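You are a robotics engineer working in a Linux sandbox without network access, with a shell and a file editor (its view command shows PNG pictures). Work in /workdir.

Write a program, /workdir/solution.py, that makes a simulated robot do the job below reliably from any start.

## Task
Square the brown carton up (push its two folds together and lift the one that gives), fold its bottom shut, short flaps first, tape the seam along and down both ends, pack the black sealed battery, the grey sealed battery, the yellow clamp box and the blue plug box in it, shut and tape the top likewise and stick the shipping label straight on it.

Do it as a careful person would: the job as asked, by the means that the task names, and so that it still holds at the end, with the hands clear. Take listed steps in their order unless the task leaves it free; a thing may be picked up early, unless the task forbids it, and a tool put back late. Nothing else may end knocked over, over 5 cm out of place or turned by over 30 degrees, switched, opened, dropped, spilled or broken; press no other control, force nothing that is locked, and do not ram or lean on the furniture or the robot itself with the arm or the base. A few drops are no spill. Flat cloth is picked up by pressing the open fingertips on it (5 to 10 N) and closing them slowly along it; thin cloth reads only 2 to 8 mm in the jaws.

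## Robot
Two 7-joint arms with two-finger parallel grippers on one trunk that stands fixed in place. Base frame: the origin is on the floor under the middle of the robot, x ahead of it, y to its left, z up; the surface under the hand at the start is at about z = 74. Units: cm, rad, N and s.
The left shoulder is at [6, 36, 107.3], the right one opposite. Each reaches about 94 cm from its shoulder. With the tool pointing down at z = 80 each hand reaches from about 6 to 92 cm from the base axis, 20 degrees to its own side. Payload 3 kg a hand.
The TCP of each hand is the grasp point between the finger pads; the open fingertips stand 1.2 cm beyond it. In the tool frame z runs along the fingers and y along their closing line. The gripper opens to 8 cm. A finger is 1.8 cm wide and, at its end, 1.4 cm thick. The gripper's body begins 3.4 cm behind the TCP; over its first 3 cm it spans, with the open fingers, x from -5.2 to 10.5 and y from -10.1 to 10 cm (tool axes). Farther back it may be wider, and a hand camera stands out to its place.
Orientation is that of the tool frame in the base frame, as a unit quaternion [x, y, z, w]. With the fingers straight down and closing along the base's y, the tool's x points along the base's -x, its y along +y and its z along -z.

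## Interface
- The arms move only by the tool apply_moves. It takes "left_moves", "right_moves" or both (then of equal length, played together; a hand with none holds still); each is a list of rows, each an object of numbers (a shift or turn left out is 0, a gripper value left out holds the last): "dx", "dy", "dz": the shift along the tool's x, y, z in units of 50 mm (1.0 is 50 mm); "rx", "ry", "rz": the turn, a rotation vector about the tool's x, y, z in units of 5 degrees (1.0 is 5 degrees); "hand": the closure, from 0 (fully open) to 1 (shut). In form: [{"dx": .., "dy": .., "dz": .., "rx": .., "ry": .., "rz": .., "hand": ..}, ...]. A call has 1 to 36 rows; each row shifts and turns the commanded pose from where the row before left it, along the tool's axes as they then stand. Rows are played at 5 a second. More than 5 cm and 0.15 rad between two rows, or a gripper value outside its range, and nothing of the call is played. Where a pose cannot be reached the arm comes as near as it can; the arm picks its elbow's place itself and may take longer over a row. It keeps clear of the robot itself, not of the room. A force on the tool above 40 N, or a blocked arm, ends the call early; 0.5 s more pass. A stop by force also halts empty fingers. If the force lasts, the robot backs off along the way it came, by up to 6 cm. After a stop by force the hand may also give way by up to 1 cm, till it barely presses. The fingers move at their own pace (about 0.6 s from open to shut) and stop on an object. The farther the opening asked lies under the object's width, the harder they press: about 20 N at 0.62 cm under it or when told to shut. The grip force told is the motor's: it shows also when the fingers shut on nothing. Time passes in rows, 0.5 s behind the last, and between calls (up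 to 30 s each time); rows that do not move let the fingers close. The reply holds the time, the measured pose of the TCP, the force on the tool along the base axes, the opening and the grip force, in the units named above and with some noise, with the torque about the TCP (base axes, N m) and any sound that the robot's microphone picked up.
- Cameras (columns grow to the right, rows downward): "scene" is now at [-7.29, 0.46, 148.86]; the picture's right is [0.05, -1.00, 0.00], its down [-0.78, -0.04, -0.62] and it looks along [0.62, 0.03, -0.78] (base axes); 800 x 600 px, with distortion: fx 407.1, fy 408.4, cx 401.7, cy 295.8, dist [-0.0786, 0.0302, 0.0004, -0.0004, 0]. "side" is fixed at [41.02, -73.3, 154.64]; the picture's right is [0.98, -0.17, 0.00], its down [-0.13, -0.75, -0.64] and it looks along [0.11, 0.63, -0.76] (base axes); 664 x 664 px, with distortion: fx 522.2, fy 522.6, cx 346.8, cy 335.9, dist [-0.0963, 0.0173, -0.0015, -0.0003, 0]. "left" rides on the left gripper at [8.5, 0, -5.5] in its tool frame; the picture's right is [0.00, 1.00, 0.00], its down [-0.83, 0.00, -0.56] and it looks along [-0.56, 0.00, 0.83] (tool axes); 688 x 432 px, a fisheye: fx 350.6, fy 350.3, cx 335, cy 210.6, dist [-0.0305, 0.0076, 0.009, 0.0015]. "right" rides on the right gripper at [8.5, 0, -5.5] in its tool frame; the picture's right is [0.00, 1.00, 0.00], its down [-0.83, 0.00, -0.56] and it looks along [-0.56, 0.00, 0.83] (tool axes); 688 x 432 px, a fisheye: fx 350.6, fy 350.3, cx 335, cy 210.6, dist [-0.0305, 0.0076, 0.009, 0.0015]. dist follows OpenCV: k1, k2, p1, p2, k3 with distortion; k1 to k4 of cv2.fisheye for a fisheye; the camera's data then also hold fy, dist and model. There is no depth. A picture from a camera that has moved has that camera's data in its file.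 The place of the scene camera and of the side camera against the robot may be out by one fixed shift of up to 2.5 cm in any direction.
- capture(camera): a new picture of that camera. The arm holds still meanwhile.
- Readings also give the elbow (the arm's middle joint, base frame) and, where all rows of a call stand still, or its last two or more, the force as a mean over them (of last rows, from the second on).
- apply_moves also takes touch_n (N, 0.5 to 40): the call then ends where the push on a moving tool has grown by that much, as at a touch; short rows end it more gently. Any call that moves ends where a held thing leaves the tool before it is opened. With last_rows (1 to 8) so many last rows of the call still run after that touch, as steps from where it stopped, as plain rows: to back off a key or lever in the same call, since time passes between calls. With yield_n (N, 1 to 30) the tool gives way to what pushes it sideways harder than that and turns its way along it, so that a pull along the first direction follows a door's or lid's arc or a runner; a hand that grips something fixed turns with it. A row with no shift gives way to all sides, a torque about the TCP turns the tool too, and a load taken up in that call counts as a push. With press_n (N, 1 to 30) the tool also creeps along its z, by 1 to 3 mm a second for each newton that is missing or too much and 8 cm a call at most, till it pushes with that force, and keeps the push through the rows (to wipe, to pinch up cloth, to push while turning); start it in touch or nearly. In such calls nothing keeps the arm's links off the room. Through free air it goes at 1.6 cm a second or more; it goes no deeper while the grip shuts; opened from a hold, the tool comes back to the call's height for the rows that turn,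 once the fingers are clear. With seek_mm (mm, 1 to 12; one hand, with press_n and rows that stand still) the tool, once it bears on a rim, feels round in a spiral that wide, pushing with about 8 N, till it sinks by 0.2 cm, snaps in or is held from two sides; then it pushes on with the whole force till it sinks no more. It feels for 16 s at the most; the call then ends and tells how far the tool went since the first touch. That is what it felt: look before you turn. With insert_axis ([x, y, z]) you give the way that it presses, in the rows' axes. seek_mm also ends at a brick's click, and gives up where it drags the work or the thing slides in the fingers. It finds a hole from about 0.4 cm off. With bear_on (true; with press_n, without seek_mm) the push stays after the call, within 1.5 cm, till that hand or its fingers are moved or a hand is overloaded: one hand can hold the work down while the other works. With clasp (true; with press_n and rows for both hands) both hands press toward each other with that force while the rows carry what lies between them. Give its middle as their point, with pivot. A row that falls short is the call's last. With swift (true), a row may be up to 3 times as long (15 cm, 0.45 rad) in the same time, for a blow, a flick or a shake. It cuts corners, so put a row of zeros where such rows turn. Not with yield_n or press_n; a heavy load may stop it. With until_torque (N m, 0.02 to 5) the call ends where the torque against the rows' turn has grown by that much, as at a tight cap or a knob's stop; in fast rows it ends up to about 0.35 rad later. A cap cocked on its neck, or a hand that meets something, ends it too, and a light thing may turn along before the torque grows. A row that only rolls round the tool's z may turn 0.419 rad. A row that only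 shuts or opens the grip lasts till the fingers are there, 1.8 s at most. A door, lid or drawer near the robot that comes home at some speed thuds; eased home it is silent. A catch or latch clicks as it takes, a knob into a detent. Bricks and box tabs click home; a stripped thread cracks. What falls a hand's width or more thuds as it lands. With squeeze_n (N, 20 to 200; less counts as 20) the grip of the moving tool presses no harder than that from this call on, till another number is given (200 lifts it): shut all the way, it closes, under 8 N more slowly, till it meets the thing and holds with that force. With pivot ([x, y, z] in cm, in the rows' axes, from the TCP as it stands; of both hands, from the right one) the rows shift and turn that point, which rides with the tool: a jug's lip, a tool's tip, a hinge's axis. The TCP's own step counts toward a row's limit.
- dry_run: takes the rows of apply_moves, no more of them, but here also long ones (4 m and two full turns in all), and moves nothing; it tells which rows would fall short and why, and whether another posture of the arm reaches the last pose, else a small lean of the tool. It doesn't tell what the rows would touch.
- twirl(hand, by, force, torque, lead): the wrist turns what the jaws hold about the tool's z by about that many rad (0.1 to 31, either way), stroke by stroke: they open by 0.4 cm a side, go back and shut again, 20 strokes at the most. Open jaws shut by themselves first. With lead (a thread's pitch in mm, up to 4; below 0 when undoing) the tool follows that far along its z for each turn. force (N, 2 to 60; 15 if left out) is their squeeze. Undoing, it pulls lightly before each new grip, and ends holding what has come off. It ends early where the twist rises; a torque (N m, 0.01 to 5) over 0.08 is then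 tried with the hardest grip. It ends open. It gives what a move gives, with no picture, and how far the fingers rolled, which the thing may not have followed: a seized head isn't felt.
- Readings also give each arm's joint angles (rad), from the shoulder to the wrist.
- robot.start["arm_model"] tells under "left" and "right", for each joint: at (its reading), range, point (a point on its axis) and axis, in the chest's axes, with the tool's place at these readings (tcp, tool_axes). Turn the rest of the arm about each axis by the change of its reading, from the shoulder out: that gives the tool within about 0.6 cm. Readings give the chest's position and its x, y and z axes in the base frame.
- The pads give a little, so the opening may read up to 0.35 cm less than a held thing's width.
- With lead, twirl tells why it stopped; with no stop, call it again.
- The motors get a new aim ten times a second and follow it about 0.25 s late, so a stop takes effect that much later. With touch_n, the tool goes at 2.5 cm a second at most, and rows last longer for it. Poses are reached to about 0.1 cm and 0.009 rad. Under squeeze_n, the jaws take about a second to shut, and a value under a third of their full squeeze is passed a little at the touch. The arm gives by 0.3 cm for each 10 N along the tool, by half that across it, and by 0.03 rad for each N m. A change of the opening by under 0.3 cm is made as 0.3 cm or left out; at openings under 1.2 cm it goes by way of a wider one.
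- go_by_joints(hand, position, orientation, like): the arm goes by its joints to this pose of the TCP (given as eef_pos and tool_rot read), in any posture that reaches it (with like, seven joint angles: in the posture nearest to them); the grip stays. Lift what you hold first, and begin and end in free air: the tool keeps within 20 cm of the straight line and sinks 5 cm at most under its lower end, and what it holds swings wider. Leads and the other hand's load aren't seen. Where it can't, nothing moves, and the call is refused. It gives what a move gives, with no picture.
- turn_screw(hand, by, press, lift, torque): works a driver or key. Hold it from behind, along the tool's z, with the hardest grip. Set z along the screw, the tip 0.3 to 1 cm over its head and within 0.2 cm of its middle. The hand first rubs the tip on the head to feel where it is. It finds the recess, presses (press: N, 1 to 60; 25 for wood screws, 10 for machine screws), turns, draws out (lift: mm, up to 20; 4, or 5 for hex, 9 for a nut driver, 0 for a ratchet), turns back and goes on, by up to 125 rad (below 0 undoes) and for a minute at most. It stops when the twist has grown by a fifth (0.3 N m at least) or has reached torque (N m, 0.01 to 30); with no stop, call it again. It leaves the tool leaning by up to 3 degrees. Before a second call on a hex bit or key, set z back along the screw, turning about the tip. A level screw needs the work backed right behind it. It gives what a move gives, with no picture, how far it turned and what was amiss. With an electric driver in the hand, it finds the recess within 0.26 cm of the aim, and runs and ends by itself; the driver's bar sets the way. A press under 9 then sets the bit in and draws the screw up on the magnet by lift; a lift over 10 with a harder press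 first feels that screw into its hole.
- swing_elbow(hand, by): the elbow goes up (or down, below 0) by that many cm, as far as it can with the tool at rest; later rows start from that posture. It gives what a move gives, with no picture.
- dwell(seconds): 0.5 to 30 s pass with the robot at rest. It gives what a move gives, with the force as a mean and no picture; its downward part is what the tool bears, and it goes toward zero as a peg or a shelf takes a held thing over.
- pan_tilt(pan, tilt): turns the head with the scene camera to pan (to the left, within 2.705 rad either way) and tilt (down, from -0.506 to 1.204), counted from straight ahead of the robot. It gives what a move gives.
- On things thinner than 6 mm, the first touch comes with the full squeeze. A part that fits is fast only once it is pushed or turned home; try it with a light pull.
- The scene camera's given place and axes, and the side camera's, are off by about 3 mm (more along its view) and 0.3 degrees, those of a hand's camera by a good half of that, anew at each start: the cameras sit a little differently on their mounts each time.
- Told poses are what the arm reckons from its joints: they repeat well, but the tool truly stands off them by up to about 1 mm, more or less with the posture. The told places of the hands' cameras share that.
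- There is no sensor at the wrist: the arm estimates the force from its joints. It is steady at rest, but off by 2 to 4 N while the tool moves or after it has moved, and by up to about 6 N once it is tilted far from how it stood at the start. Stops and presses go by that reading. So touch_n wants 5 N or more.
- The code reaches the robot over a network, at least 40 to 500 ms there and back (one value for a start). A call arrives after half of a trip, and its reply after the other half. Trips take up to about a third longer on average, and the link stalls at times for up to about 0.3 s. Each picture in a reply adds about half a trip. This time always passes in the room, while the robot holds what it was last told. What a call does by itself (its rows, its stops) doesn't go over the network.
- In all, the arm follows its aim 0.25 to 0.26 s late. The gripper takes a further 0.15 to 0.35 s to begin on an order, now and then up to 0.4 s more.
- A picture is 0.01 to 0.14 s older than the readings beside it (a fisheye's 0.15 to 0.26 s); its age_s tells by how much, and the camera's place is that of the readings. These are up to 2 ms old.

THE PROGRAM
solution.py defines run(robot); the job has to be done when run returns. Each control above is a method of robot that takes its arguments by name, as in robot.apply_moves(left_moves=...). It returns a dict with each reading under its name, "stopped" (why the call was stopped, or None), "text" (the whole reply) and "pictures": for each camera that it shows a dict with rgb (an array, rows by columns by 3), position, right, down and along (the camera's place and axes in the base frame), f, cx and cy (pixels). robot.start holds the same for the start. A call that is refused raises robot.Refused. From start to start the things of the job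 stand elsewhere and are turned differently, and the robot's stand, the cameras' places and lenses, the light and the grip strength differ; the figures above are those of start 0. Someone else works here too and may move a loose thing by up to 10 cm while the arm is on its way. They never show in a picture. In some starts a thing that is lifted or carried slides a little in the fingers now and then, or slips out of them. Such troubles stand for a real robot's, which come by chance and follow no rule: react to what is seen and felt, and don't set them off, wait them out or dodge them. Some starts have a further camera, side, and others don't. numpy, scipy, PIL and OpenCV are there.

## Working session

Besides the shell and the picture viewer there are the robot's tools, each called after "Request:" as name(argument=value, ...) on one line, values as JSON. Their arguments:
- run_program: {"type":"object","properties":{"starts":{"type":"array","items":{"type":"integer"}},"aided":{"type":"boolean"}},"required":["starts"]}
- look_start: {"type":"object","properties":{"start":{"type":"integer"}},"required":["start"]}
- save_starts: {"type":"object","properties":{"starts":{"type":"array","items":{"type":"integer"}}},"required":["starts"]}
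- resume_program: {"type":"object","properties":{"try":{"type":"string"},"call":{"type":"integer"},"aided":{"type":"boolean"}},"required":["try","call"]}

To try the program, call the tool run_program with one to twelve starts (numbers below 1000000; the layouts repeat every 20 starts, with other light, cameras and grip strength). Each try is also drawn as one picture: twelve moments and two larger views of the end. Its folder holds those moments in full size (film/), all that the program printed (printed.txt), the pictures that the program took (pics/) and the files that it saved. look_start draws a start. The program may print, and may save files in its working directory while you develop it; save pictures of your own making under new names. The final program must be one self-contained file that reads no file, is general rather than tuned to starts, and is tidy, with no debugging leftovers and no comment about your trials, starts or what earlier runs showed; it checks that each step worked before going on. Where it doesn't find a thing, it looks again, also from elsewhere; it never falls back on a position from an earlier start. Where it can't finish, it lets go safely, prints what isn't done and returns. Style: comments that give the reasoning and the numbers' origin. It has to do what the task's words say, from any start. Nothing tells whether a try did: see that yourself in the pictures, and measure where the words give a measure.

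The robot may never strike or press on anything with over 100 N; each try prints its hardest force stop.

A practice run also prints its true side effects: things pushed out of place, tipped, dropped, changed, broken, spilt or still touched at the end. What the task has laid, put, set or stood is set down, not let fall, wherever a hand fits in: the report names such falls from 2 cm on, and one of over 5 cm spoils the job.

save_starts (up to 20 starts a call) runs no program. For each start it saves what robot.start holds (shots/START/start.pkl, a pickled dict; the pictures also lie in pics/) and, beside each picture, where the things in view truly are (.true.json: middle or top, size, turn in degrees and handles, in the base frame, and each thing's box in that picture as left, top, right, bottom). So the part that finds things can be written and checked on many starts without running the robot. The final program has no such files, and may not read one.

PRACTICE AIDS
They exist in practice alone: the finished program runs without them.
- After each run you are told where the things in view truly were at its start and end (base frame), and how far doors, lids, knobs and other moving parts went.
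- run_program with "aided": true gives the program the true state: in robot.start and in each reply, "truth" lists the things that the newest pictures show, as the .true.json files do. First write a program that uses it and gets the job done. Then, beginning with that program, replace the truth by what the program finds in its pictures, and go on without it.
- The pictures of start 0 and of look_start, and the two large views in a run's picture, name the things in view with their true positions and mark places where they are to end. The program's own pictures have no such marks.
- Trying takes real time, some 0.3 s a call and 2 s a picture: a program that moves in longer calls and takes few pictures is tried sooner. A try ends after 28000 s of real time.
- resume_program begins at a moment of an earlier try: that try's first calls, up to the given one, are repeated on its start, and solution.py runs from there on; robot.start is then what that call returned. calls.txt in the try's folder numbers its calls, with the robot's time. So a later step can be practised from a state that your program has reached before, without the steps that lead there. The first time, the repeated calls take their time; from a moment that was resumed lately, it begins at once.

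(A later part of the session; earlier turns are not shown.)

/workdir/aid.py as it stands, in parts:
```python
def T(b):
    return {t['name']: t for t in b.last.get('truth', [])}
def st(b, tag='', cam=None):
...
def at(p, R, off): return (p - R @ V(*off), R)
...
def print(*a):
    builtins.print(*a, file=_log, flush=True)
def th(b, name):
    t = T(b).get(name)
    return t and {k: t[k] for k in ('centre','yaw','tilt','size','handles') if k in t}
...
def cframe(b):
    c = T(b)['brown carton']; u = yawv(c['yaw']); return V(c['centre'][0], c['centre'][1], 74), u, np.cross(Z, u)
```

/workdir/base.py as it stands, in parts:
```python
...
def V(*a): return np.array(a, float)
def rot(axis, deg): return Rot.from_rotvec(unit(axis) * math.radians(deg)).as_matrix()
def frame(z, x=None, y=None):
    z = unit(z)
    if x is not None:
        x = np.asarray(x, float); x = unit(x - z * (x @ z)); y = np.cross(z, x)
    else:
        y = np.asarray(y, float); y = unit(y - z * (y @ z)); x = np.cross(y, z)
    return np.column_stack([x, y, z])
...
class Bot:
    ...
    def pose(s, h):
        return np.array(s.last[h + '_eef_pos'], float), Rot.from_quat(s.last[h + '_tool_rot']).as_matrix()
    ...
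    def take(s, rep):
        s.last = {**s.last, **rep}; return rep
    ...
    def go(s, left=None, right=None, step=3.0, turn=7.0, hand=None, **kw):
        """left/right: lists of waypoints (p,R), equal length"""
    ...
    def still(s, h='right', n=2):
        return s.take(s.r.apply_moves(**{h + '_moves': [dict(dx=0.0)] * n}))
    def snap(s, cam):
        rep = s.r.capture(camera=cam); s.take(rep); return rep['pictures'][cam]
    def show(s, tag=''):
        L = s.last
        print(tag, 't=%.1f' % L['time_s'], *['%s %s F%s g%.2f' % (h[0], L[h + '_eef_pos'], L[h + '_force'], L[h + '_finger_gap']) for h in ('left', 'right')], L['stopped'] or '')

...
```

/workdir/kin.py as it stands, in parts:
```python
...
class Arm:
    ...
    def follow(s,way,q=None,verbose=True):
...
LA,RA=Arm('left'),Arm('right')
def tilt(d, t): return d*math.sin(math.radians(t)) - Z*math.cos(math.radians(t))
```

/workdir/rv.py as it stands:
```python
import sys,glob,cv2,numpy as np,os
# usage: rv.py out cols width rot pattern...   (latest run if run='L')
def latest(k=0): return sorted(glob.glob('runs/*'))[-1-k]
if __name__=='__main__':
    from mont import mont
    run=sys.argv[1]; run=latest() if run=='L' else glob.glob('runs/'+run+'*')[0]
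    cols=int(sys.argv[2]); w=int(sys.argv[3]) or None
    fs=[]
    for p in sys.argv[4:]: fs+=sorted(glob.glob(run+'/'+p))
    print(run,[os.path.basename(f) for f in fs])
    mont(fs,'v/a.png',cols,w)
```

```bash
cd /workdir && cat runs/016_*/log.txt | cut -c1-900
```

```text
 t=50.1 l [42.01, 9.92, 76.64] F[1.4, 0.6, -0.3] g8.02 r [51.65, -7.55, 76.98] F[1.0, 1.0, 0.9] g8.02 
pressed C[46.3, 2.1, 74.2] y-61 t0 lw=2 rw=2 | [-3.1, 4.3, 8.3] [-2.1, -0.1, 8.4] 
drag C[51.6, 11.8, 74.2] y-89 t0 lw=2 rw=2 | [-2.1, -2.6, 7.9] [0.5, -1.1, 8.4] 
a0 28.45635205712336
30 C[51.7, 12.4, 74.5] y-89 t2 lw=30 rw=30 | [-1.2, 5.2, -1.2] [0.8, -4.0, 1.8] 
81 C[51.7, 12.2, 74.3] y-89 t1 lw=80 rw=80 | [-0.4, 2.0, -1.0] [-0.2, -2.7, 1.4] 
press C[51.7, 12.2, 74.2] y-89 t0 lw=81 rw=81 | [0.2, 1.6, -1.1] [-2.1, -3.1, 9.5] 
time_s: 77.9
left_eef_pos: [51.32, 25.89, 75.62]
left_tool_rot: [0.68, 0.691, -0.173, 0.171]
left_force: [0.2, 1.6, -1.1]
left_mean force: [0.07, 1.44, -1.02]
left_wrist_torque: [-0.33, 0.09, -0.16]
left_finger_gap: 6.38
left_finger_force: 0.0
left_joint angles: [-0.668, 0.641, 0.735, 2.466, 0.407, 0.204, -1.991]
left_elbow: [28.1, 46.4, 128.99]
right_eef_pos: [51.77, -3.26, 92.29]
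right_tool_rot: [0.701, 0.712, 0.033, -0.034]
right_force: [-2.1, -3.1, 9.5]
right_mean force: [-1.5, -2.87, 7.1]
right_still pressing with: 10
right_wrist_torque: [-0.04, -0.02, -0.03]
right_finger_gap: 6.42
right_finger_force: 0.5
right_joint angles: [0.895, 0.237, -0.29, 2.201, 0.234, 0.672, 1.991]
right_elbow: [17.3, -25.7, 136.21]
right joints allow a turn about the tool's z of: [0.175, -6.283]
chest position: [-0.02, -0.0, 107.29]
chest axes: [[1.0, 0.0, 0.0002], [0.0, 1.0, 0.0], [-0.0002, 0.0, 1.0]]
head pan, tilt: [-0.021, 0.88]
left away C[51.7, 12.2, 74.2] y-89 t0 lw=81 rw=81 | [-0.5, -0.2, -0.8] [-0.6, -2.1, 10.1] 
 t=81.1 l [50.97, 46.19, 97.44] F[-0.5, -0.2, -0.8] g6.38 r [51.78, -3.21, 92.28] F[-0.6, -2.1, 10.1] g6.42 
100 C[51.7, 12.2, 74.2] y-89 t0 lw=100 rw=100 | [-0.3, 0.0, -1.3] [0.5, -0.2, 11.1] 
132 C[51.7, 11.7, 74.2] y-89 t0 lw=135 rw=135 | [0.6, -1.0, -0.9] [1.1, -0.6, 3.8] 
90 C[51.7, 11.6, 74.2] y-89 t0 lw=92 rw=92 | [1.5, 0.2, 0.4] [-0.9, 1.8, 5.1] 
free C[51.7, 11.6, 74.2] y-89 t0 lw=70 rw=70 | [1.0, -0.2, 0.2] [2.5, 0.2, 2.0] 
again C[51.9, 13.5, 74.2] y-90 t0 lw=63 rw=63 | [1.3, -0.3, -0.4] [2.0, 1.2, 2.4] 
100 C[51.9, 13.5, 74.2] y-90 t0 lw=63 rw=63 | [0.7, -0.9, -0.4] [1.1, 0.7, 0.8] 
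137 C[51.9, 25.4, 74.2] y-89 t0 lw=38 rw=38 | [0.3, -0.6, -0.8] [0.5, 0.1, 1.0] 
90 C[51.9, 25.4, 74.2] y-89 t0 lw=38 rw=38 | [-0.5, -0.3, 0.1] [0.1, 0.0, 0.0] 
free C[51.9, 25.4, 74.2] y-89 t0 lw=38 rw=38 | [-0.7, 0.1, 0.8] [2.6, -0.3, 0.8] 
again C[51.9, 25.4, 74.2] y-89 t0 lw=38 rw=38 | [0.4, 0.7, 1.6] [1.2, 1.0, 0.3] 
100 C[51.9, 25.4, 74.2] y-89 t0 lw=38 rw=38 | [1.0, 0.2, -0.6] [1.3, -1.2, -0.7] 
142 C[51.8, 26.6, 74.2] y-89 t0 lw=34 rw=34 | [1.3, 0.4, -0.8] [0.1, 0.2, 2.4] 
90 C[51.8, 26.6, 74.2] y-89 t0 lw=36 rw=36 | [0.5, -0.3, -0.6] [-0.6, 0.0, 3.0] 
free C[51.8, 26.6, 74.2] y-89 t0 lw=36 rw=36 | [0.9, 0.0, -0.8] [0.3, -0.1, -0.2] 
dwell C[51.8, 26.6, 74.2] y-89 t0 lw=36 rw=36 | [0.8, 0.8, -2.0] [1.4, 2.8, -1.7] 
 t=16.4 l [48.21, 22.26, 76.54] F[-0.1, -0.2, 1.4] g7.99 r [49.75, 2.35, 76.99] F[-1.5, 0.7, 0.9] g7.99 
pressed C[49.0, 13.3, 74.2] y-86 t0 lw=2 | [-3.4, 0.8, 7.7] [-0.2, -1.1, 6.7] 
drag C[51.6, 14.0, 74.2] y-90 t0 lw=2 | [-4.4, 0.5, 9.3] [-4.7, -2.8, 8.5] 
a0 28.340008063718365
30 C[51.6, 14.8, 74.6] y-90 t2 lw=29 | [-1.1, 5.5, 0.6] [-0.6, -6.2, -0.4] 
81 C[51.5, 14.5, 74.3] y-90 t0 lw=81 | [-0.1, 2.8, 0.2] [-1.1, -2.2, -0.5] 
press C[51.5, 14.5, 74.2] y-90 t0 lw=81 | [0.7, 3.6, 0.5] [-3.0, -4.7, 10.4] 
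time_s: 41.6
left_eef_pos: [51.68, 28.17, 75.6]
left_tool_rot: [0.686, 0.685, -0.172, 0.173]
left_force: [0.7, 3.6, 0.5]
left_mean force: [0.6, 3.44, 0.55]
left_wrist_torque: [-0.3, -0.08, -0.08]
left_finger_gap: 6.38
left_finger_force: 0.0
left_joint angles: [-0.791, 0.677, 0.766, 2.468, 0.18, 0.222, -1.881]
left_elbow: [27.21, 49.38, 128.21]
right_eef_pos: [51.75, -0.9, 92.3]
right_tool_rot: [0.706, 0.707, 0.033, -0.033]
right_force: [-3.0, -4.7, 10.4]
right_mean force: [-2.75, -4.4, 8.09]
right_still pressing with: 10
right_wrist_torque: [0.27, -0.27, 0.03]
right_finger_gap: 6.38
right_finger_force: 0.0
right_joint angles: [0.827, 0.265, -0.188, 2.152, 0.199, 0.681, 2.065]
right_elbow: [17.98, -25.2, 135.7]
right joints allow a turn about the tool's z of: [0.0, -6.283]
chest position: [-0.01, 0.02, 107.3]
chest axes: [[1.0, 0.0, 0.0002], [0.0, 1.0, 0.0], [-0.0002, 0.0, 1.0]]
head pan, tilt: [0.194, 0.815]
left away C[51.5, 14.5, 74.2] y-90 t0 lw=81 | [-1.4, 0.3, 0.8] [-1.6, -4.1, 9.5] 
 t=44.4 l [51.65, 48.47, 97.41] F[-1.4, 0.3, 0.8] g6.38 r [51.75, -0.89, 92.3] F[-1.6, -4.1, 9.5] g6.38 
100 C[51.6, 14.5, 74.2] y-90 t0 lw=101 | [-1.8, 0.7, 0.7] [-1.7, -0.5, 9.5] 
132 C[51.5, 14.1, 74.2] y-90 t0 lw=135 | [-1.3, 0.1, 0.7] [-2.5, -0.9, 2.5] 
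90 C[51.5, 13.9, 74.2] y-91 t0 lw=93 | [-1.7, 0.5, 0.5] [-4.0, 0.9, 5.9] 
free C[51.5, 14.0, 74.2] y-90 t0 lw=70 | [-1.4, 0.5, 0.7] [-1.0, 0.0, -1.1] 
again C[51.3, 15.9, 74.2] y-90 t0 lw=62 | [-1.1, 0.0, 0.6] [-1.4, -2.8, 3.4] 
100 C[51.2, 16.0, 74.2] y-90 t0 lw=62 | [-0.3, 0.4, 0.7] [-0.7, -1.0, -0.9] 
137 C[48.9, 27.5, 74.2] y-80 t0 lw=38 | [-0.6, -0.3, 1.1] [-1.1, -1.0, 0.0] 
90 C[48.9, 27.5, 74.2] y-80 t0 lw=38 | [-0.7, 0.5, 1.1] [-2.1, 0.9, 0.0] 
free C[48.9, 27.5, 74.2] y-80 t0 lw=38 | [-0.9, 0.4, 1.1] [-2.2, -1.0, -0.6] 
again C[48.9, 27.5, 74.2] y-80 t0 lw=38 | [-1.1, -0.4, 0.3] [-2.6, 0.5, -1.2] 
100 C[48.9, 27.5, 74.2] y-80 t0 lw=38 | [-0.5, -0.5, 1.5] [-1.6, -1.1, -0.5] 
142 C[48.3, 28.8, 74.2] y-78 t0 lw=33 | [-0.9, -0.5, 1.1] [-1.6, -0.7, 0.2] 
90 C[48.3, 28.8, 74.2] y-78 t0 lw=35 | [-0.6, -0.1, 0.4] [-1.2, 0.4, -0.7] 
free C[48.3, 28.8, 74.2] y-78 t0 lw=35 | [-0.7, 0.0, 0.5] [-0.5, 0.4, -0.8] 
dwell C[48.3, 28.8, 74.2] y-78 t0 lw=35 | [-0.9, -0.1, 0.2] [-1.5, -0.4, -1.1] 
```

```bash
cd /workdir && cut -c1-150 runs/016_start5/calls.txt | sed -n 15,26p; cut -c1-150 runs/016_start15/calls.txt | sed -n 27,34p
```

```text
15 31.8 s apply_moves
16 36.8 s apply_moves
17 40.1 s apply_moves
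18 41.6 s apply_moves
19 44.4 s apply_moves
20 45.8 s apply_moves
21 47.9 s apply_moves
22 50.5 s apply_moves
23 52.4 s apply_moves
24 54.0 s apply_moves
25 56.2 s apply_moves
26 58.7 s apply_moves
27 76.3 s apply_moves
28 77.9 s apply_moves
29 81.1 s apply_moves
30 82.6 s apply_moves
31 84.8 s apply_moves
32 87.6 s apply_moves
33 89.5 s apply_moves
34 91.3 s apply_moves
```

```bash
cd /workdir && cat > e9.py <<'EOF'
def run(robot):
    b = Bot(robot); b.snap('scene')
    o,u,v = cframe(b); st(b,'start')
    p0,R0=b.pose('right'); f0=math.radians(135)
    def arc(f,dz=0): f=math.radians(f); return (p0+17*(math.cos(f)-math.cos(f0))*u+(17*(math.sin(f)-math.sin(f0))+dz)*Z,R0)
    b.take(robot.dwell(seconds=10)); st(b,'held')
    b.go(right=[arc(f,.1) for f in (130,120,110,100,95,90)], step=1.5); st(b,90)
    for d in (.2,.4,.6,1,2): b.go(right=arc(90,d), step=.2); st(b,'up %s'%d)
    for i in range(4): b.take(robot.dwell(seconds=5)); st(b,'dwell')
EOF
cat base.py camlib.py aid.py e9.py > solution.py
```

```text
(no output)
```

Request:
resume_program(try="016_start5", call=21, aided=true)

```text
start 5: the program ran to its end; ended at 90 s after 12 calls; force stops 0; side effects: none; picture: runs/017_start5/film.png
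truly, at the start (base frame, cm): brown carton middle [49.0, 13.3, 74.2], turned -86.0 degrees; black sealed battery middle [53.5, 33.4, 76.9], turned 175.0 degrees; brown carton inside top [44.5, 13.0, 82.8], turned -86.0 degrees; grey sealed battery middle [73.4, 32.6, 76.9], turned -49.0 degrees; yellow clamp box middle [46.4, 51.3, 76.0], turned 40.0 degrees; blue plug box middle [70.5, 16.9, 76.2], turned -33.0 degrees; shipping label middle [70.5, -25.0, 81.5], turned -90.0 degrees; brown carton back top flap middle [59.5, -3.0, 75.2], turned to 0.0 degrees (shut 90.0, open 0.0); brown carton back wall middle [50.1, -3.6, 75.2], turned to 178.0 degrees (shut 90.0, open 0.0); brown carton front top flap middle [58.3, 13.9, 74.2], turned to 0.0 degrees (shut 90.0, open 0.0); brown carton left top flap middle [57.7, 17.4, 74.9], turned to 0.0 degrees (shut 90.0, open 0.0); brown carton back bottom flap middle [40.7, -4.2, 75.2], turned to 0.0 degrees (shut 90.0, open 0.0); brown carton left wall middle [48.8, 16.8, 74.9], turned to 2.0 degrees (shut 90.0, open 0.0); label feeder middle [73.1, -25.0, 77.7], turned -90.0 degrees; carton leaflet middle [92.9, 0.0, 87.3], turned -90.0 degrees; brown carton front bottom flap middle [39.6, 12.7, 74.2], turned to 0.0 degrees (shut 90.0, open 0.0)
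truly, at the end (base frame, cm): brown carton middle [51.5, 14.0, 74.2], turned -90.0 degrees; black sealed battery middle [76.0, 48.1, 76.9], turned 180.0 degrees; brown carton inside top [47.0, 14.0, 82.8], turned -90.0 degrees; grey sealed battery middle [73.4, 32.6, 76.9], turned -49.0 degrees; yellow clamp box middle [46.4, 51.3, 76.0], turned 40.0 degrees; blue plug box middle [70.5, 16.9, 76.2], turned -33.0 degrees; shipping label middle [70.5, -25.0, 81.5], turned -90.0 degrees; brown carton right wall middle [51.4, 2.2, 82.9], turned to 93.0 degrees (shut 90.0, open 0.0); brown carton back wall middle [51.5, 14.9, 91.5], turned to 87.0 degrees (shut 90.0, open 0.0); brown carton right top flap middle [60.4, 2.2, 82.8], turned to -0.0 degrees (shut 90.0, open 0.0); brown carton right bottom flap middle [42.4, 2.3, 82.8], turned to -0.0 degrees (shut 90.0, open 0.0); brown carton back top flap middle [60.9, 14.8, 91.5], turned to 0.0 degrees (shut 90.0, open 0.0); brown carton back bottom flap middle [42.1, 14.9, 91.5], turned to 0.0 degrees (shut 90.0, open 0.0); brown carton front top flap middle [60.9, 13.9, 74.2], turned to 0.2 degrees (shut 90.0, open 0.0); brown carton front bottom flap middle [42.1, 14.0, 74.2], turned to 0.0 degrees (shut 90.0, open 0.0); brown carton left wall middle [51.6, 26.6, 82.8], turned to 93.0 degrees (shut 90.0, open 0.0)
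truly, parts that move: brown carton back top flap turns from 90 (shut) to 0 (open) degrees: 0 at the start, 0 to 0 on the way, 0 at the end; brown carton back wall turns from 90 (shut) to 0 (open) degrees: 178 at the start, 45 to 178 on the way, 87 at the end; brown carton front top flap turns from 90 (shut) to 0 (open) degrees: 0 at the start, 0 to 0.2 on the way, 0.2 at the end; brown carton left top flap turns from 90 (shut) to 0 (open) degrees: 0 at the start, 0 to 0.2 on the way, 0.2 at the end; brown carton back bottom flap turns from 90 (shut) to 0 (open) degrees: 0 at the start, 0 to 0 on the way, 0 at the end; brown carton left wall turns from 90 (shut) to 0 (open) degrees: 2 at the start, 2 to 135 on the way, 93 at the end; brown carton front bottom flap turns from 90 (shut) to 0 (open) degrees: 0 at the start, 0 to 0.1 on the way, 0 at the end; brown carton left bottom flap turns from 90 (shut) to 0 (open) degrees: 0 at the start, 0 to 0 on the way, 0 at the end
```

```bash
cd /workdir && cat runs/017_*/log.txt | cut -c1-200
```

```text
start C[51.5, 14.1, 74.2] y-90 t0 lw=135 rw=135 | [-1.3, 0.1, 0.7] [-2.5, -0.9, 2.5] 
held C[51.5, 14.1, 74.2] y-90 t0 lw=135 rw=135 | [-1.3, 0.1, 0.6] [-2.3, -0.4, 2.0] 
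90 C[51.5, 14.0, 74.2] y-90 t0 lw=94 rw=94 | [-1.5, 0.5, 0.0] [-1.1, 0.3, -1.4] 
up 0.2 C[51.5, 14.0, 74.2] y-90 t0 lw=93 rw=93 | [-1.4, 0.4, 0.1] [-1.5, -0.3, -1.9] 
up 0.4 C[51.5, 14.0, 74.2] y-90 t0 lw=93 rw=93 | [-1.4, 0.3, 0.0] [-1.2, 0.3, -0.7] 
up 0.6 C[51.5, 14.0, 74.2] y-90 t0 lw=93 rw=93 | [-1.4, 0.5, 0.0] [-1.3, -0.1, -1.3] 
up 1 C[51.5, 14.0, 74.2] y-90 t0 lw=93 rw=93 | [-1.3, 0.3, 0.1] [-2.6, 0.6, -1.8] 
up 2 C[51.5, 14.0, 74.2] y-90 t0 lw=93 rw=93 | [-1.5, 0.4, 0.1] [-0.9, -1.0, -0.9] 
dwell C[51.5, 14.0, 74.2] y-90 t0 lw=93 rw=93 | [-1.3, 0.3, 0.0] [-0.9, -1.0, -0.9] 
dwell C[51.5, 14.0, 74.2] y-90 t0 lw=93 rw=93 | [-1.4, 0.3, 0.1] [-0.8, -1.1, -1.0] 
dwell C[51.5, 14.0, 74.2] y-90 t0 lw=93 rw=93 | [-1.4, 0.2, 0.1] [-0.7, -1.0, -1.1] 
dwell C[51.5, 14.0, 74.2] y-90 t0 lw=93 rw=93 | [-1.4, 0.3, 0.0] [-0.7, -1.2, -1.0] 
```

```bash
cd /workdir && cat > k2.py <<'EOF'
from kin import *
def clasp(sg,c,half,roll,slope):
    # sg=+1 left hand (at +Y); roll: camera up=0, forward=+90, robot=-90, down=-180; slope: about tool y
    R=rot(Y,roll)@frame(-sg*Y,x=Z); R=R@rot(Y,-slope)
    return (c+sg*half*Y-R@V(0,0,1.2),R)
for name,seq,half in [('up->fwd',[(0,8.85,15),(30,16,15),(60,17.6,15),(90,13.6,15)],12.35),('robot->up',[(-90,11.5,0),(-60,16,0),(-30,17.6,0),(0,13.6,0)],12.35),
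   ('down->up',[(-180,11,-20),(-150,16,-15),(-120,19,-8),(-90,19,0),(-60,19,8),(-30,15,15),(0,7.6,20)],8.85),('up->down',[(0,13,15),(-45,19,8),(-90,19,0),(-135,19,-10),(-180,6,-45)],8.85)]:
  for x,y in [(52,14)]:
    for sg,A in ((1,LA),(-1,RA)):
        print(name,sg,x,y)
        r0=seq[0]
        pre=[(V(x,y+sg*25,100),rot(Y,0)@frame(tilt(-sg*Y,40),x=-X) if r0[0]<-45 else frame(tilt(-sg*Y,20),x=-sg*Y)),clasp(sg,V(x,y,90),half+6,r0[0],r0[2])]
        A.follow(pre+[clasp(sg,V(x,y,74+h),half,r,s) for r,h,s in seq])
EOF
python3 k2.py | cut -c1-150; python3 -c "
from kin import *
print(LA.rng.T); R=frame(-Y,x=Z)@rot(Y,-15); print(R[:,2])"
```

```text
up->fwd 1 52 14
[ 52.  39. 100.] err 0.0 0 q [-0.11 -0.13 -0.06  2.41  0.42  0.96  1.14] m4 0.62 elb [ 10.  37. 140.] wr [ 44.  43. 121.]
[52. 34. 90.] err 0.0 0 q [-0.24  0.39 -0.12  2.26  1.17  1.53  0.44] m4 0.63 elb [ 25.  42. 133.] wr [ 48.  51. 103.]
[52. 28. 83.] err 0.0 0 q [-0.19  0.55 -0.02  2.25  1.29  1.4   0.34] m4 0.77 elb [ 29.  41. 130.] wr [49. 45. 97.]
[52. 28. 90.] err 0.0 0 q [-0.19  0.43 -0.04  2.22  1.16  1.55  0.99] m4 0.79 elb [ 26.  40. 133.] wr [ 51.  46. 103.]
[52. 28. 92.] err 0.0 0 q [-0.19  0.48 -0.05  2.14  1.11  1.7   1.52] m7 0.56 elb [ 28.  41. 131.] wr [ 53.  47. 102.]
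[52. 28. 88.] err 0.0 0 q [-0.    0.69 -0.27  2.02  1.2   1.91  1.91] m7 0.16 elb [ 32.  38. 126.] wr [55. 48. 96.]
up->fwd -1 52 14
[ 52. -11. 100.] err 0.0 0 q [ 0.26 -0.03  0.18  2.35  0.49  0.74  1.65] m7 0.43 elb [ 12. -33. 139.] wr [ 43. -19. 119.]
[52. -6. 90.] err 0.0 0 q [0.12 0.38 0.18 2.3  1.68 1.15 0.47] m4 0.60 elb [ 25. -32. 134.] wr [ 48. -23. 103.]
[52.  0. 83.] err 0.0 0 q [0.18 0.61 0.24 2.16 1.78 1.06 0.36] m4 0.77 elb [ 30. -30. 129.] wr [ 49. -17.  96.]
[52.  0. 90.] err 0.0 0 q [0.12 0.49 0.28 2.16 1.6  1.15 1.06] m4 0.87 elb [ 27. -31. 132.] wr [ 50. -18. 102.]
[52.  0. 92.] err 0.0 0 q [0.07 0.53 0.29 2.1  1.51 1.28 1.6 ] m7 0.48 elb [ 29. -32. 131.] wr [ 52. -20. 102.]
[52.  0. 88.] err 0.0 0 q [0.08 0.7  0.26 2.01 1.51 1.42 2.02] m7 0.06 elb [ 32. -32. 126.] wr [ 54. -20.  96.]
robot->up 1 52 14
[ 52.  39. 100.] err 0.0 0 q [ 0.08 -0.04 -0.37  2.35  0.71  1.18 -0.69] m4 0.59 elb [ 13.  38. 139.] wr [ 45.  48. 119.]
[52. 34. 90.] err 0.0 0 q [-0.19  0.56 -0.22  2.18  1.26  1.82 -1.22] m4 0.70 elb [ 29.  42. 130.] wr [49. 54. 98.]
[52. 28. 86.] err 0.0 0 q [-0.16  0.64 -0.12  2.19  1.35  1.71 -1.28] m4 0.85 elb [ 31.  41. 128.] wr [49. 48. 94.]
[52. 28. 90.] err 0.0 0 q [-0.19  0.51 -0.09  2.25  1.34  1.71 -0.69] m4 0.79 elb [ 28.  41. 131.] wr [49. 48. 98.]
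[52. 28. 92.] err 0.0 0 q [-0.21  0.47 -0.08  2.27  1.33  1.71 -0.14] m4 0.77 elb [ 27.  41. 132.] wr [ 49.  48. 100.]
[52. 28. 88.] err 0.0 0 q [-0.22  0.58 -0.06  2.22  1.33  1.69  0.33] m4 0.78 elb [ 29.  42. 129.] wr [49. 48. 96.]
robot->up -1 52 14
[ 52. -11. 100.] err 0.0 0 q [ 0.22 -0.03  0.14  2.38  1.01  0.8  -0.38] m4 0.66 elb [ 13. -33. 139.] wr [ 44. -22. 118.]
[52. -6. 90.] err 0.0 0 q [ 0.07  0.51  0.16  2.27  1.74  1.42 -1.22] m4 0.65 elb [ 28. -33. 131.] wr [ 49. -26.  98.]
[52.  0. 86.] err 0.0 0 q [ 0.13  0.67  0.23  2.15  1.82  1.34 -1.28] m4 0.80 elb [ 31. -31. 127.] wr [ 50. -20.  94.]
[52.  0. 90.] err 0.0 0 q [ 0.07  0.55  0.29  2.21  1.82  1.31 -0.7 ] m4 0.83 elb [ 29. -32. 130.] wr [ 49. -20.  98.]
[52.  0. 92.] err 0.0 0 q [ 0.03  0.52  0.33  2.22  1.81  1.3  -0.16] m4 0.82 elb [ 28. -33. 131.] wr [ 49. -20. 100.]
[52.  0. 88.] err 0.0 0 q [0.01 0.63 0.35 2.18 1.79 1.28 0.3 ] m4 0.82 elb [ 31. -33. 128.] wr [ 49. -20.  96.]
down->up 1 52 14
[ 52.  39. 100.] err 0.0 0 q [ 0.08 -0.04 -0.37  2.35  0.71  1.18 -0.69] m4 0.59 elb [ 13.  38. 139.] wr [ 45.  48. 119.]
[52. 30. 90.] err 0.0 0 q [-0.06  0.33 -0.19  2.32  1.22  1.43 -2.67] m4 0.61 elb [ 24.  39. 135.] wr [ 48.  47. 105.]
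[52. 24. 85.] err 0.0 0 q [-0.03  0.43 -0.08  2.32  1.36  1.32 -2.75] m4 0.71 elb [ 27.  37. 133.] wr [ 49.  41. 100.]
[52. 24. 90.] err 0.0 0 q [-0.09  0.42 -0.06  2.25  1.23  1.52 -2.15] m4 0.73 elb [ 26.  38. 133.] wr [ 51.  43. 103.]
[52. 24. 93.] err 0.0 0 q [-0.16  0.42 -0.03  2.24  1.27  1.66 -1.64] m4 0.80 elb [ 26.  40. 133.] wr [ 51.  44. 102.]
[52. 24. 93.] err 0.0 0 q [-0.2   0.42 -0.01  2.31  1.39  1.65 -1.16] m4 0.73 elb [ 26.  40. 133.] wr [ 48.  45. 101.]
[52. 24. 93.] err 0.0 0 q [-0.19  0.33 -0.    2.41  1.48  1.53 -0.65] m4 0.63 elb [ 24.  39. 135.] wr [ 46.  44. 103.]
[52. 24. 89.] err 0.0 0 q [-0.15  0.34  0.    2.41  1.48  1.36 -0.14] m4 0.62 elb [ 24.  39. 134.] wr [ 46.  42. 102.]
[52. 24. 82.] err 0.0 0 q [-0.11  0.53  0.    2.29  1.35  1.27  0.34] m4 0.64 elb [ 29.  38. 131.] wr [49. 41. 97.]
down->up -1 52 14
[ 52. -11. 100.] err 0.0 0 q [ 0.22 -0.03  0.14  2.38  1.01  0.8  -0.38] m4 0.66 elb [ 13. -33. 139.] wr [ 44. -22. 118.]
[52. -2. 90.] err 0.0 0 q [ 0.21  0.37  0.19  2.27  1.7   1.02 -2.61] m4 0.63 elb [ 24. -31. 134.] wr [ 48. -19. 105.]
[52.  4. 85.] err 0.0 0 q [ 0.28  0.55  0.24  2.13  1.81  0.93 -2.69] m4 0.81 elb [ 28. -28. 130.] wr [ 48. -13. 100.]
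[52.  4. 90.] err 0.0 0 q [ 0.19  0.51  0.27  2.11  1.65  1.11 -2.07] m4 0.91 elb [ 28. -30. 131.] wr [ 50. -15. 102.]
[52.  4. 93.] err 0.0 0 q [ 0.11  0.51  0.32  2.13  1.7   1.24 -1.6 ] m4 0.91 elb [ 28. -31. 131.] wr [ 50. -17. 102.]
[52.  4. 93.] err 0.0 0 q [ 0.07  0.51  0.37  2.19  1.86  1.24 -1.18] m4 0.85 elb [ 28. -31. 131.] wr [ 49. -17. 101.]
[52.  4. 93.] err 0.0 0 q [ 0.07  0.45  0.42  2.25  2.    1.11 -0.7 ] m4 0.79 elb [ 26. -31. 133.] wr [ 46. -16. 103.]
[52.  4. 89.] err 0.0 0 q [ 0.1   0.49  0.43  2.21  1.99  0.94 -0.19] m4 0.79 elb [ 27. -31. 132.] wr [ 46. -14. 102.]
[52.  4. 82.] err 0.0 0 q [0.13 0.67 0.4  2.09 1.77 0.86 0.38] m4 0.84 elb [ 31. -30. 127.] wr [ 49. -13.  97.]
up->down 1 52 14
[ 52.  39. 100.] err 0.0 0 q [-0.11 -0.13 -0.06  2.41  0.42  0.96  1.14] m4 0.62 elb [ 10.  37. 140.] wr [ 44.  43. 121.]
[52. 30. 90.] err 0.0 0 q [-0.19  0.37 -0.09  2.3   1.23  1.48  0.45] m4 0.62 elb [ 25.  40. 134.] wr [ 48.  48. 103.]
[52. 24. 87.] err 0.0 0 q [-0.13  0.42 -0.    2.32  1.34  1.38  0.4 ] m4 0.72 elb [ 26.  39. 133.] wr [ 49.  42. 100.]
[52. 24. 93.] err 0.0 0 q [-0.22  0.32  0.04  2.4   1.45  1.5  -0.37] m4 0.64 elb [ 23.  40. 135.] wr [ 46.  43. 103.]
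[52. 24. 93.] err 0.0 0 q [-0.27  0.42  0.07  2.31  1.37  1.63 -1.16] m4 0.65 elb [ 26.  41. 133.] wr [ 48.  45. 101.]
[52. 24. 93.] err 0.0 0 q [-0.28  0.4   0.1   2.25  1.23  1.57 -1.87] m4 0.74 elb [ 25.  41. 133.] wr [ 51.  44. 103.]
[52. 24. 81.] err 0.0 0 q [-0.11  0.4   0.18  2.37  1.22  0.77 -2.59] m4 0.66 elb [ 26.  37. 133.] wr [ 47.  33. 101.]
up->down -1 52 14
[ 52. -11. 100.] err 0.0 0 q [ 0.26 -0.03  0.18  2.35  0.49  0.74  1.65] m7 0.43 elb [ 12. -33. 139.] wr [ 43. -19. 119.]
[52. -2. 90.] err 0.0 0 q [0.15 0.4  0.23 2.26 1.73 1.1  0.48] m4 0.59 elb [ 25. -31. 133.] wr [ 48. -20. 103.]
[52.  4. 87.] err 0.0 0 q [0.21 0.54 0.28 2.15 1.82 1.01 0.43] m4 0.81 elb [ 28. -29. 130.] wr [ 48. -14. 100.]
[52.  4. 93.] err 0.0 0 q [ 0.18  0.42  0.3   2.24  1.99  1.13 -0.4 ] m4 0.79 elb [ 25. -30. 133.] wr [ 47. -15. 103.]
[52.  4. 93.] err 0.0 0 q [ 0.18  0.5   0.26  2.19  1.89  1.29 -1.17] m4 0.80 elb [ 27. -30. 131.] wr [ 49. -17. 101.]
[52.  4. 93.] err 0.0 0 q [ 0.21  0.48  0.23  2.13  1.71  1.23 -1.83] m4 0.86 elb [ 27. -30. 132.] wr [ 50. -16. 103.]
[52.  4. 81.] err 0.0 0 q [ 0.44  0.58  0.22  2.06  1.54  0.5  -2.38] m4 0.92 elb [ 27. -24. 129.] wr [ 46.  -6. 100.]
[[-2.86234 -1.72788 -2.86234  0.10472 -2.86234 -0.57596 -3.64774]
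 [ 2.86234  1.72788  2.86234  3.03687  2.86234  3.12414  2.07694]]
[ 0.         -0.96592583 -0.25881905]
```

```bash
cd /workdir && cat > e9.py <<'EOF'
def clasp_pose(sg,c,half,roll,slope,ax=Y):
    R=rot(ax,roll)@frame(-sg*ax,x=Z)@rot(Y,-slope)
    return at(c+sg*half*ax,R,(0.9*np.sign(slope),0,1.2))
def run(robot):
    b = Bot(robot); b.snap('scene')
    o,u,v = cframe(b); st(b,'start'); ax=-u
    c=o+8.85*Z
    b.go(right=(b.cmd['right'][0]+5*Z,None))
    b.go(left=(c+24*ax+14*Z,frame(tilt(-ax,25),x=-X)), right=(c-22*ax+14*Z,frame(tilt(ax,25),x=-X+ax)),step=4.5,turn=8)
    def both(half,dz=0): return dict(left=clasp_pose(1,c+dz*Z,half,-20,15,ax),right=clasp_pose(-1,c+dz*Z,half,-20,15,ax))
    b.go(**both(17,4),hand=0.1,step=4.5,turn=8); b.go(**both(12.9)); st(b,'near'); b.show()
    r=b.go(**{h:[w]*4 for h,w in both(12.9).items()},press_n=12,clasp=True); st(b,'clasp'); print(r['text'])
    b.still(n=3); b.show()
    l0,r0=b.pose('left'),b.pose('right'); b.cmd=dict(left=l0,right=r0)
    def turn(p,a,h): Q=rot(ax,a); return (c+(h-8.85)*Z+Q@(p[0]-c),Q@p[1])
    for seq in ([(0,10.5),(15,13.7),(30,16),(45,17.4)],[(60,17.6),(75,16.8),(90,14.6)]):
        b.go(left=[turn(l0,*s) for s in seq], right=[turn(r0,*s) for s in seq], step=2.5, turn=5); st(b,'turn %s'%(seq[-1],))
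    b.snap('side'); b.snap('scene'); print(th(b,'brown carton'))
    l1,r1=b.cmd['left'],b.cmd['right']
    b.go(left=(l1[0]-.9*Z,l1[1]), right=(r1[0]-.9*Z,r1[1]), step=.4); st(b,'down')
    b.go(left=(l1[0]-.9*Z+ax*1.,l1[1]), right=(r1[0]-.9*Z-ax*1.,r1[1]), step=.4); st(b,'release')
    b.go(left=(l1[0]+2*Z+ax*6,l1[1]), right=(r1[0]+2*Z-ax*6,r1[1]), step=2); st(b,'away')
    b.take(robot.dwell(seconds=2)); st(b,'dwell','scene side')
    for t in T(b).values():
        if t['name'].startswith('brown'): print({k:v for k,v in t.items() if k not in('box','moves','shut_open')})
EOF
cat base.py camlib.py aid.py e9.py > solution.py; tail -3 runs/017_start5/calls.txt
```

```text
31 78.2 s dwell
32 83.8 s dwell
33 89.5 s dwell
```

Request:
resume_program(try="017_start5", call=30, aided=true)

```text
start 5: the program ran to its end; ended at 96 s after 17 calls; force stops 0; side effects: none; picture: runs/018_start5/film.png
truly, at the start (base frame, cm): brown carton middle [49.0, 13.3, 74.2], turned -86.0 degrees; black sealed battery middle [53.5, 33.4, 76.9], turned 175.0 degrees; brown carton inside top [44.5, 13.0, 82.8], turned -86.0 degrees; grey sealed battery middle [73.4, 32.6, 76.9], turned -49.0 degrees; yellow clamp box middle [46.4, 51.3, 76.0], turned 40.0 degrees; blue plug box middle [70.5, 16.9, 76.2], turned -33.0 degrees; shipping label middle [70.5, -25.0, 81.5], turned -90.0 degrees; brown carton back top flap middle [59.5, -3.0, 75.2], turned to 0.0 degrees (shut 90.0, open 0.0); brown carton back wall middle [50.1, -3.6, 75.2], turned to 178.0 degrees (shut 90.0, open 0.0); brown carton front top flap middle [58.3, 13.9, 74.2], turned to 0.0 degrees (shut 90.0, open 0.0); brown carton left top flap middle [57.7, 17.4, 74.9], turned to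 0.0 degrees (shut 90.0, open 0.0); brown carton back bottom flap middle [40.7, -4.2, 75.2], turned to 0.0 degrees (shut 90.0, open 0.0); brown carton left wall middle [48.8, 16.8, 74.9], turned to 2.0 degrees (shut 90.0, open 0.0); label feeder middle [73.1, -25.0, 77.7], turned -90.0 degrees; carton leaflet middle [92.9, 0.0, 87.3], turned -90.0 degrees; brown carton front bottom flap middle [39.6, 12.7, 74.2], turned to 0.0 degrees (shut 90.0, open 0.0)
truly, at the end (base frame, cm): brown carton middle [42.7, 14.1, 87.6], turned -90.0 degrees; black sealed battery middle [76.0, 48.1, 76.9], turned 180.0 degrees; brown carton inside top [51.4, 14.0, 92.1], turned -90.0 degrees; grey sealed battery middle [73.4, 32.6, 76.9], turned -49.0 degrees; yellow clamp box middle [46.4, 51.3, 76.0], turned 40.0 degrees; blue plug box middle [70.5, 16.9, 76.2], turned -33.0 degrees; shipping label middle [70.5, -25.0, 81.5], turned -90.0 degrees; brown carton left wall middle [51.5, 26.2, 87.6], turned to 90.1 degrees (shut 90.0, open 0.0); brown carton right wall middle [51.4, 1.9, 87.6], turned to 90.1 degrees (shut 90.0, open 0.0); brown carton left bottom flap middle [51.5, 26.2, 96.6], turned to 0.0 degrees (shut 90.0, open 0.0); brown carton right bottom flap middle [51.4, 1.9, 96.6], turned to -0.0 degrees (shut 90.0, open 0.0); brown carton right top flap middle [51.4, 1.9, 78.7], turned to -0.0 degrees (shut 90.0, open 0.0); brown carton left top flap middle [51.5, 26.2, 78.7], turned to 0.2 degrees (shut 90.0, open 0.0); brown carton back wall middle [60.1, 14.0, 87.6], turned to 89.9 degrees (shut 90.0, open 0.0); brown carton front bottom flap middle [42.7, 14.1, 97.0], turned to 0.0 degrees (shut 90.0, open 0.0); brown carton back bottom flap middle [60.1, 14.0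, 97.0], turned to 0.0 degrees (shut 90.0, open 0.0)
truly, parts that move: brown carton back top flap turns from 90 (shut) to 0 (open) degrees: 0 at the start, 0 to 0 on the way, 0 at the end; brown carton back wall turns from 90 (shut) to 0 (open) degrees: 178 at the start, 45 to 178 on the way, 89.9 at the end; brown carton front top flap turns from 90 (shut) to 0 (open) degrees: 0 at the start, 0 to 0.2 on the way, 0.2 at the end; brown carton left top flap turns from 90 (shut) to 0 (open) degrees: 0 at the start, 0 to 0.2 on the way, 0.2 at the end; brown carton back bottom flap turns from 90 (shut) to 0 (open) degrees: 0 at the start, 0 to 0 on the way, 0 at the end; brown carton left wall turns from 90 (shut) to 0 (open) degrees: 2 at the start, 2 to 135 on the way, 90.1 at the end; brown carton front bottom flap turns from 90 (shut) to 0 (open) degrees: 0 at the start, 0 to 0.1 on the way, 0 at the end; brown carton right wall turns from 90 (shut) to 0 (open) degrees: 135 at the start, 89.7 to 135 on the way, 90.1 at the end
```

```bash
cd /workdir && cat runs/018_*/log.txt | cut -c1-250 | grep -v -e joint -e elbow -e chest -e finger; python3 rv.py L 2 600 'pics/0[1-9]*_s*.png'
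```

```text
start C[51.5, 14.0, 74.2] y-90 t0 lw=93 rw=93 | [-1.3, 0.3, 0.0] [-0.9, -1.0, -0.9] 
near C[51.5, 14.0, 74.2] y-90 t0 lw=92 rw=92 | [0.1, 1.5, 0.4] [-0.3, -0.7, 0.5] 
 t=80.8 l [51.66, 28.34, 82.32] F[0.1, 1.5, 0.4] g7.20 r [51.68, -0.31, 82.39] F[-0.3, -0.7, 0.5] g7.20 
clasp C[51.6, 13.9, 74.2] y-90 t0 lw=90 rw=90 | [0.3, 11.8, 1.7] [0.8, -11.8, 2.0] 
time_s: 82.2
left_eef_pos: [51.68, 27.79, 82.31]
left_tool_rot: [-0.478, 0.627, -0.521, -0.326]
left_force: [0.3, 11.8, 1.7]
left_mean force: [-0.37, 8.34, 0.37]
left_wrist_torque: [-0.2, 0.32, -0.28]
right_eef_pos: [51.75, 0.27, 82.34]
right_tool_rot: [0.478, 0.628, 0.522, -0.324]
right_force: [0.8, -11.8, 2.0]
right_mean force: [0.32, -7.83, 1.4]
right_wrist_torque: [0.3, 0.09, 0.55]
head pan, tilt: [0.194, 0.815]
 t=83.4 l [51.68, 27.79, 82.31] F[0.3, 12.1, 1.5] g7.20 r [51.75, 0.27, 82.34] F[0.6, -11.4, 2.1] g7.21 
turn (45, 17.4) C[45.4, 14.0, 85.2] y-90 t45 lw=90 rw=90 | [-0.2, 12.3, -1.1] [-1.1, -11.5, -1.3] 
turn (90, 14.6) C[42.8, 14.1, 88.6] y-90 t91 lw=89 rw=89 | [-1.3, 10.7, 0.3] [0.5, -11.1, -0.6] 
{'centre': [42.9, 14.1, 88.6], 'yaw': -90.0, 'tilt': 91, 'size': [24.0, 10.1, 0.4]}
down C[42.9, 14.0, 87.7] y-90 t90 lw=90 rw=90 | [-0.1, 11.5, 0.8] [0.1, -11.4, 2.3] 
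release C[42.7, 14.1, 87.6] y-90 t90 lw=90 rw=90 | [1.5, 1.3, 0.7] [0.0, 0.2, 0.6] 
away C[42.7, 14.1, 87.6] y-90 t90 lw=90 rw=90 | [-0.3, 0.5, -1.3] [-0.4, -0.7, -0.2] 
dwell C[42.7, 14.1, 87.6] y-90 t90 lw=90 rw=90 | [-0.4, 0.8, -0.8] [-0.2, -0.8, 0.2] 
{'name': 'brown carton', 'centre': [42.7, 14.1, 87.6], 'size': [24.0, 10.1, 0.4], 'yaw': -90.0, 'tilt': 90, 'foot_top_z': [82.6, 92.7]}
{'name': 'brown carton inside', 'top': [51.4, 14.0, 92.1], 'size': [22.8, 15.8], 'yaw': -90.0}
{'name': 'brown carton left wall', 'centre': [51.5, 26.2, 87.6], 'axis': [0.0, 0.0, 1.0], 'pivot': [60.0, 26.0, 87.6], 'now': 90.1}
{'name': 'brown carton right wall', 'centre': [51.4, 1.9, 87.6], 'axis': [0.0, 0.0, 1.0], 'pivot': [42.9, 2.1, 87.6], 'now': 90.1}
{'name': 'brown carton left bottom flap', 'centre': [51.5, 26.2, 96.6], 'handles': [[54.2, 26.2, 100.1]], 'axis': [1.0, 0.0, 0.0], 'pivot': [51.5, 26.2, 92.3], 'now': 0.0}
{'name': 'brown carton right bottom flap', 'centre': [51.4, 1.9, 96.6], 'handles': [[48.6, 1.9, 100.1]], 'axis': [-1.0, 0.0, 0.0], 'pivot': [51.4, 1.9, 92.3], 'now': -0.0}
{'name': 'brown carton right top flap', 'centre': [51.4, 1.9, 78.7], 'handles': [[51.4, 1.9, 75.2]], 'axis': [1.0, 0.0, 0.0], 'pivot': [51.4, 1.9, 83.0], 'now': -0.0}
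{'name': 'brown carton left top flap', 'centre': [51.5, 26.2, 78.7], 'handles': [[51.5, 26.2, 75.2]], 'axis': [-1.0, 0.0, 0.0], 'pivot': [51.5, 26.2, 83.0], 'now': 0.2}
{'name': 'brown carton back wall', 'centre': [60.1, 14.0, 87.6], 'axis': [0.0, 0.0, 1.0], 'pivot': [59.9, 2.0, 87.6], 'now': 89.9}
{'name': 'brown carton front bottom flap', 'centre': [42.7, 14.1, 97.0], 'handles': [[42.8, 18.0, 100.5]], 'axis': [0.0, 1.0, 0.0], 'pivot': [42.7, 14.1, 92.7], 'now': 0.0}
{'name': 'brown carton back bottom flap', 'centre': [60.1, 14.0, 97.0], 'handles': [[60.1, 10.1, 100.5]], 'axis': [0.0, -1.0, 0.0], 'pivot': [60.1, 14.0, 92.7], 'now': 0.0}
runs/018_start5 ['044_scene.png', '055_side.png', '056_scene.png', '062_scene.png', '063_side.png']
```

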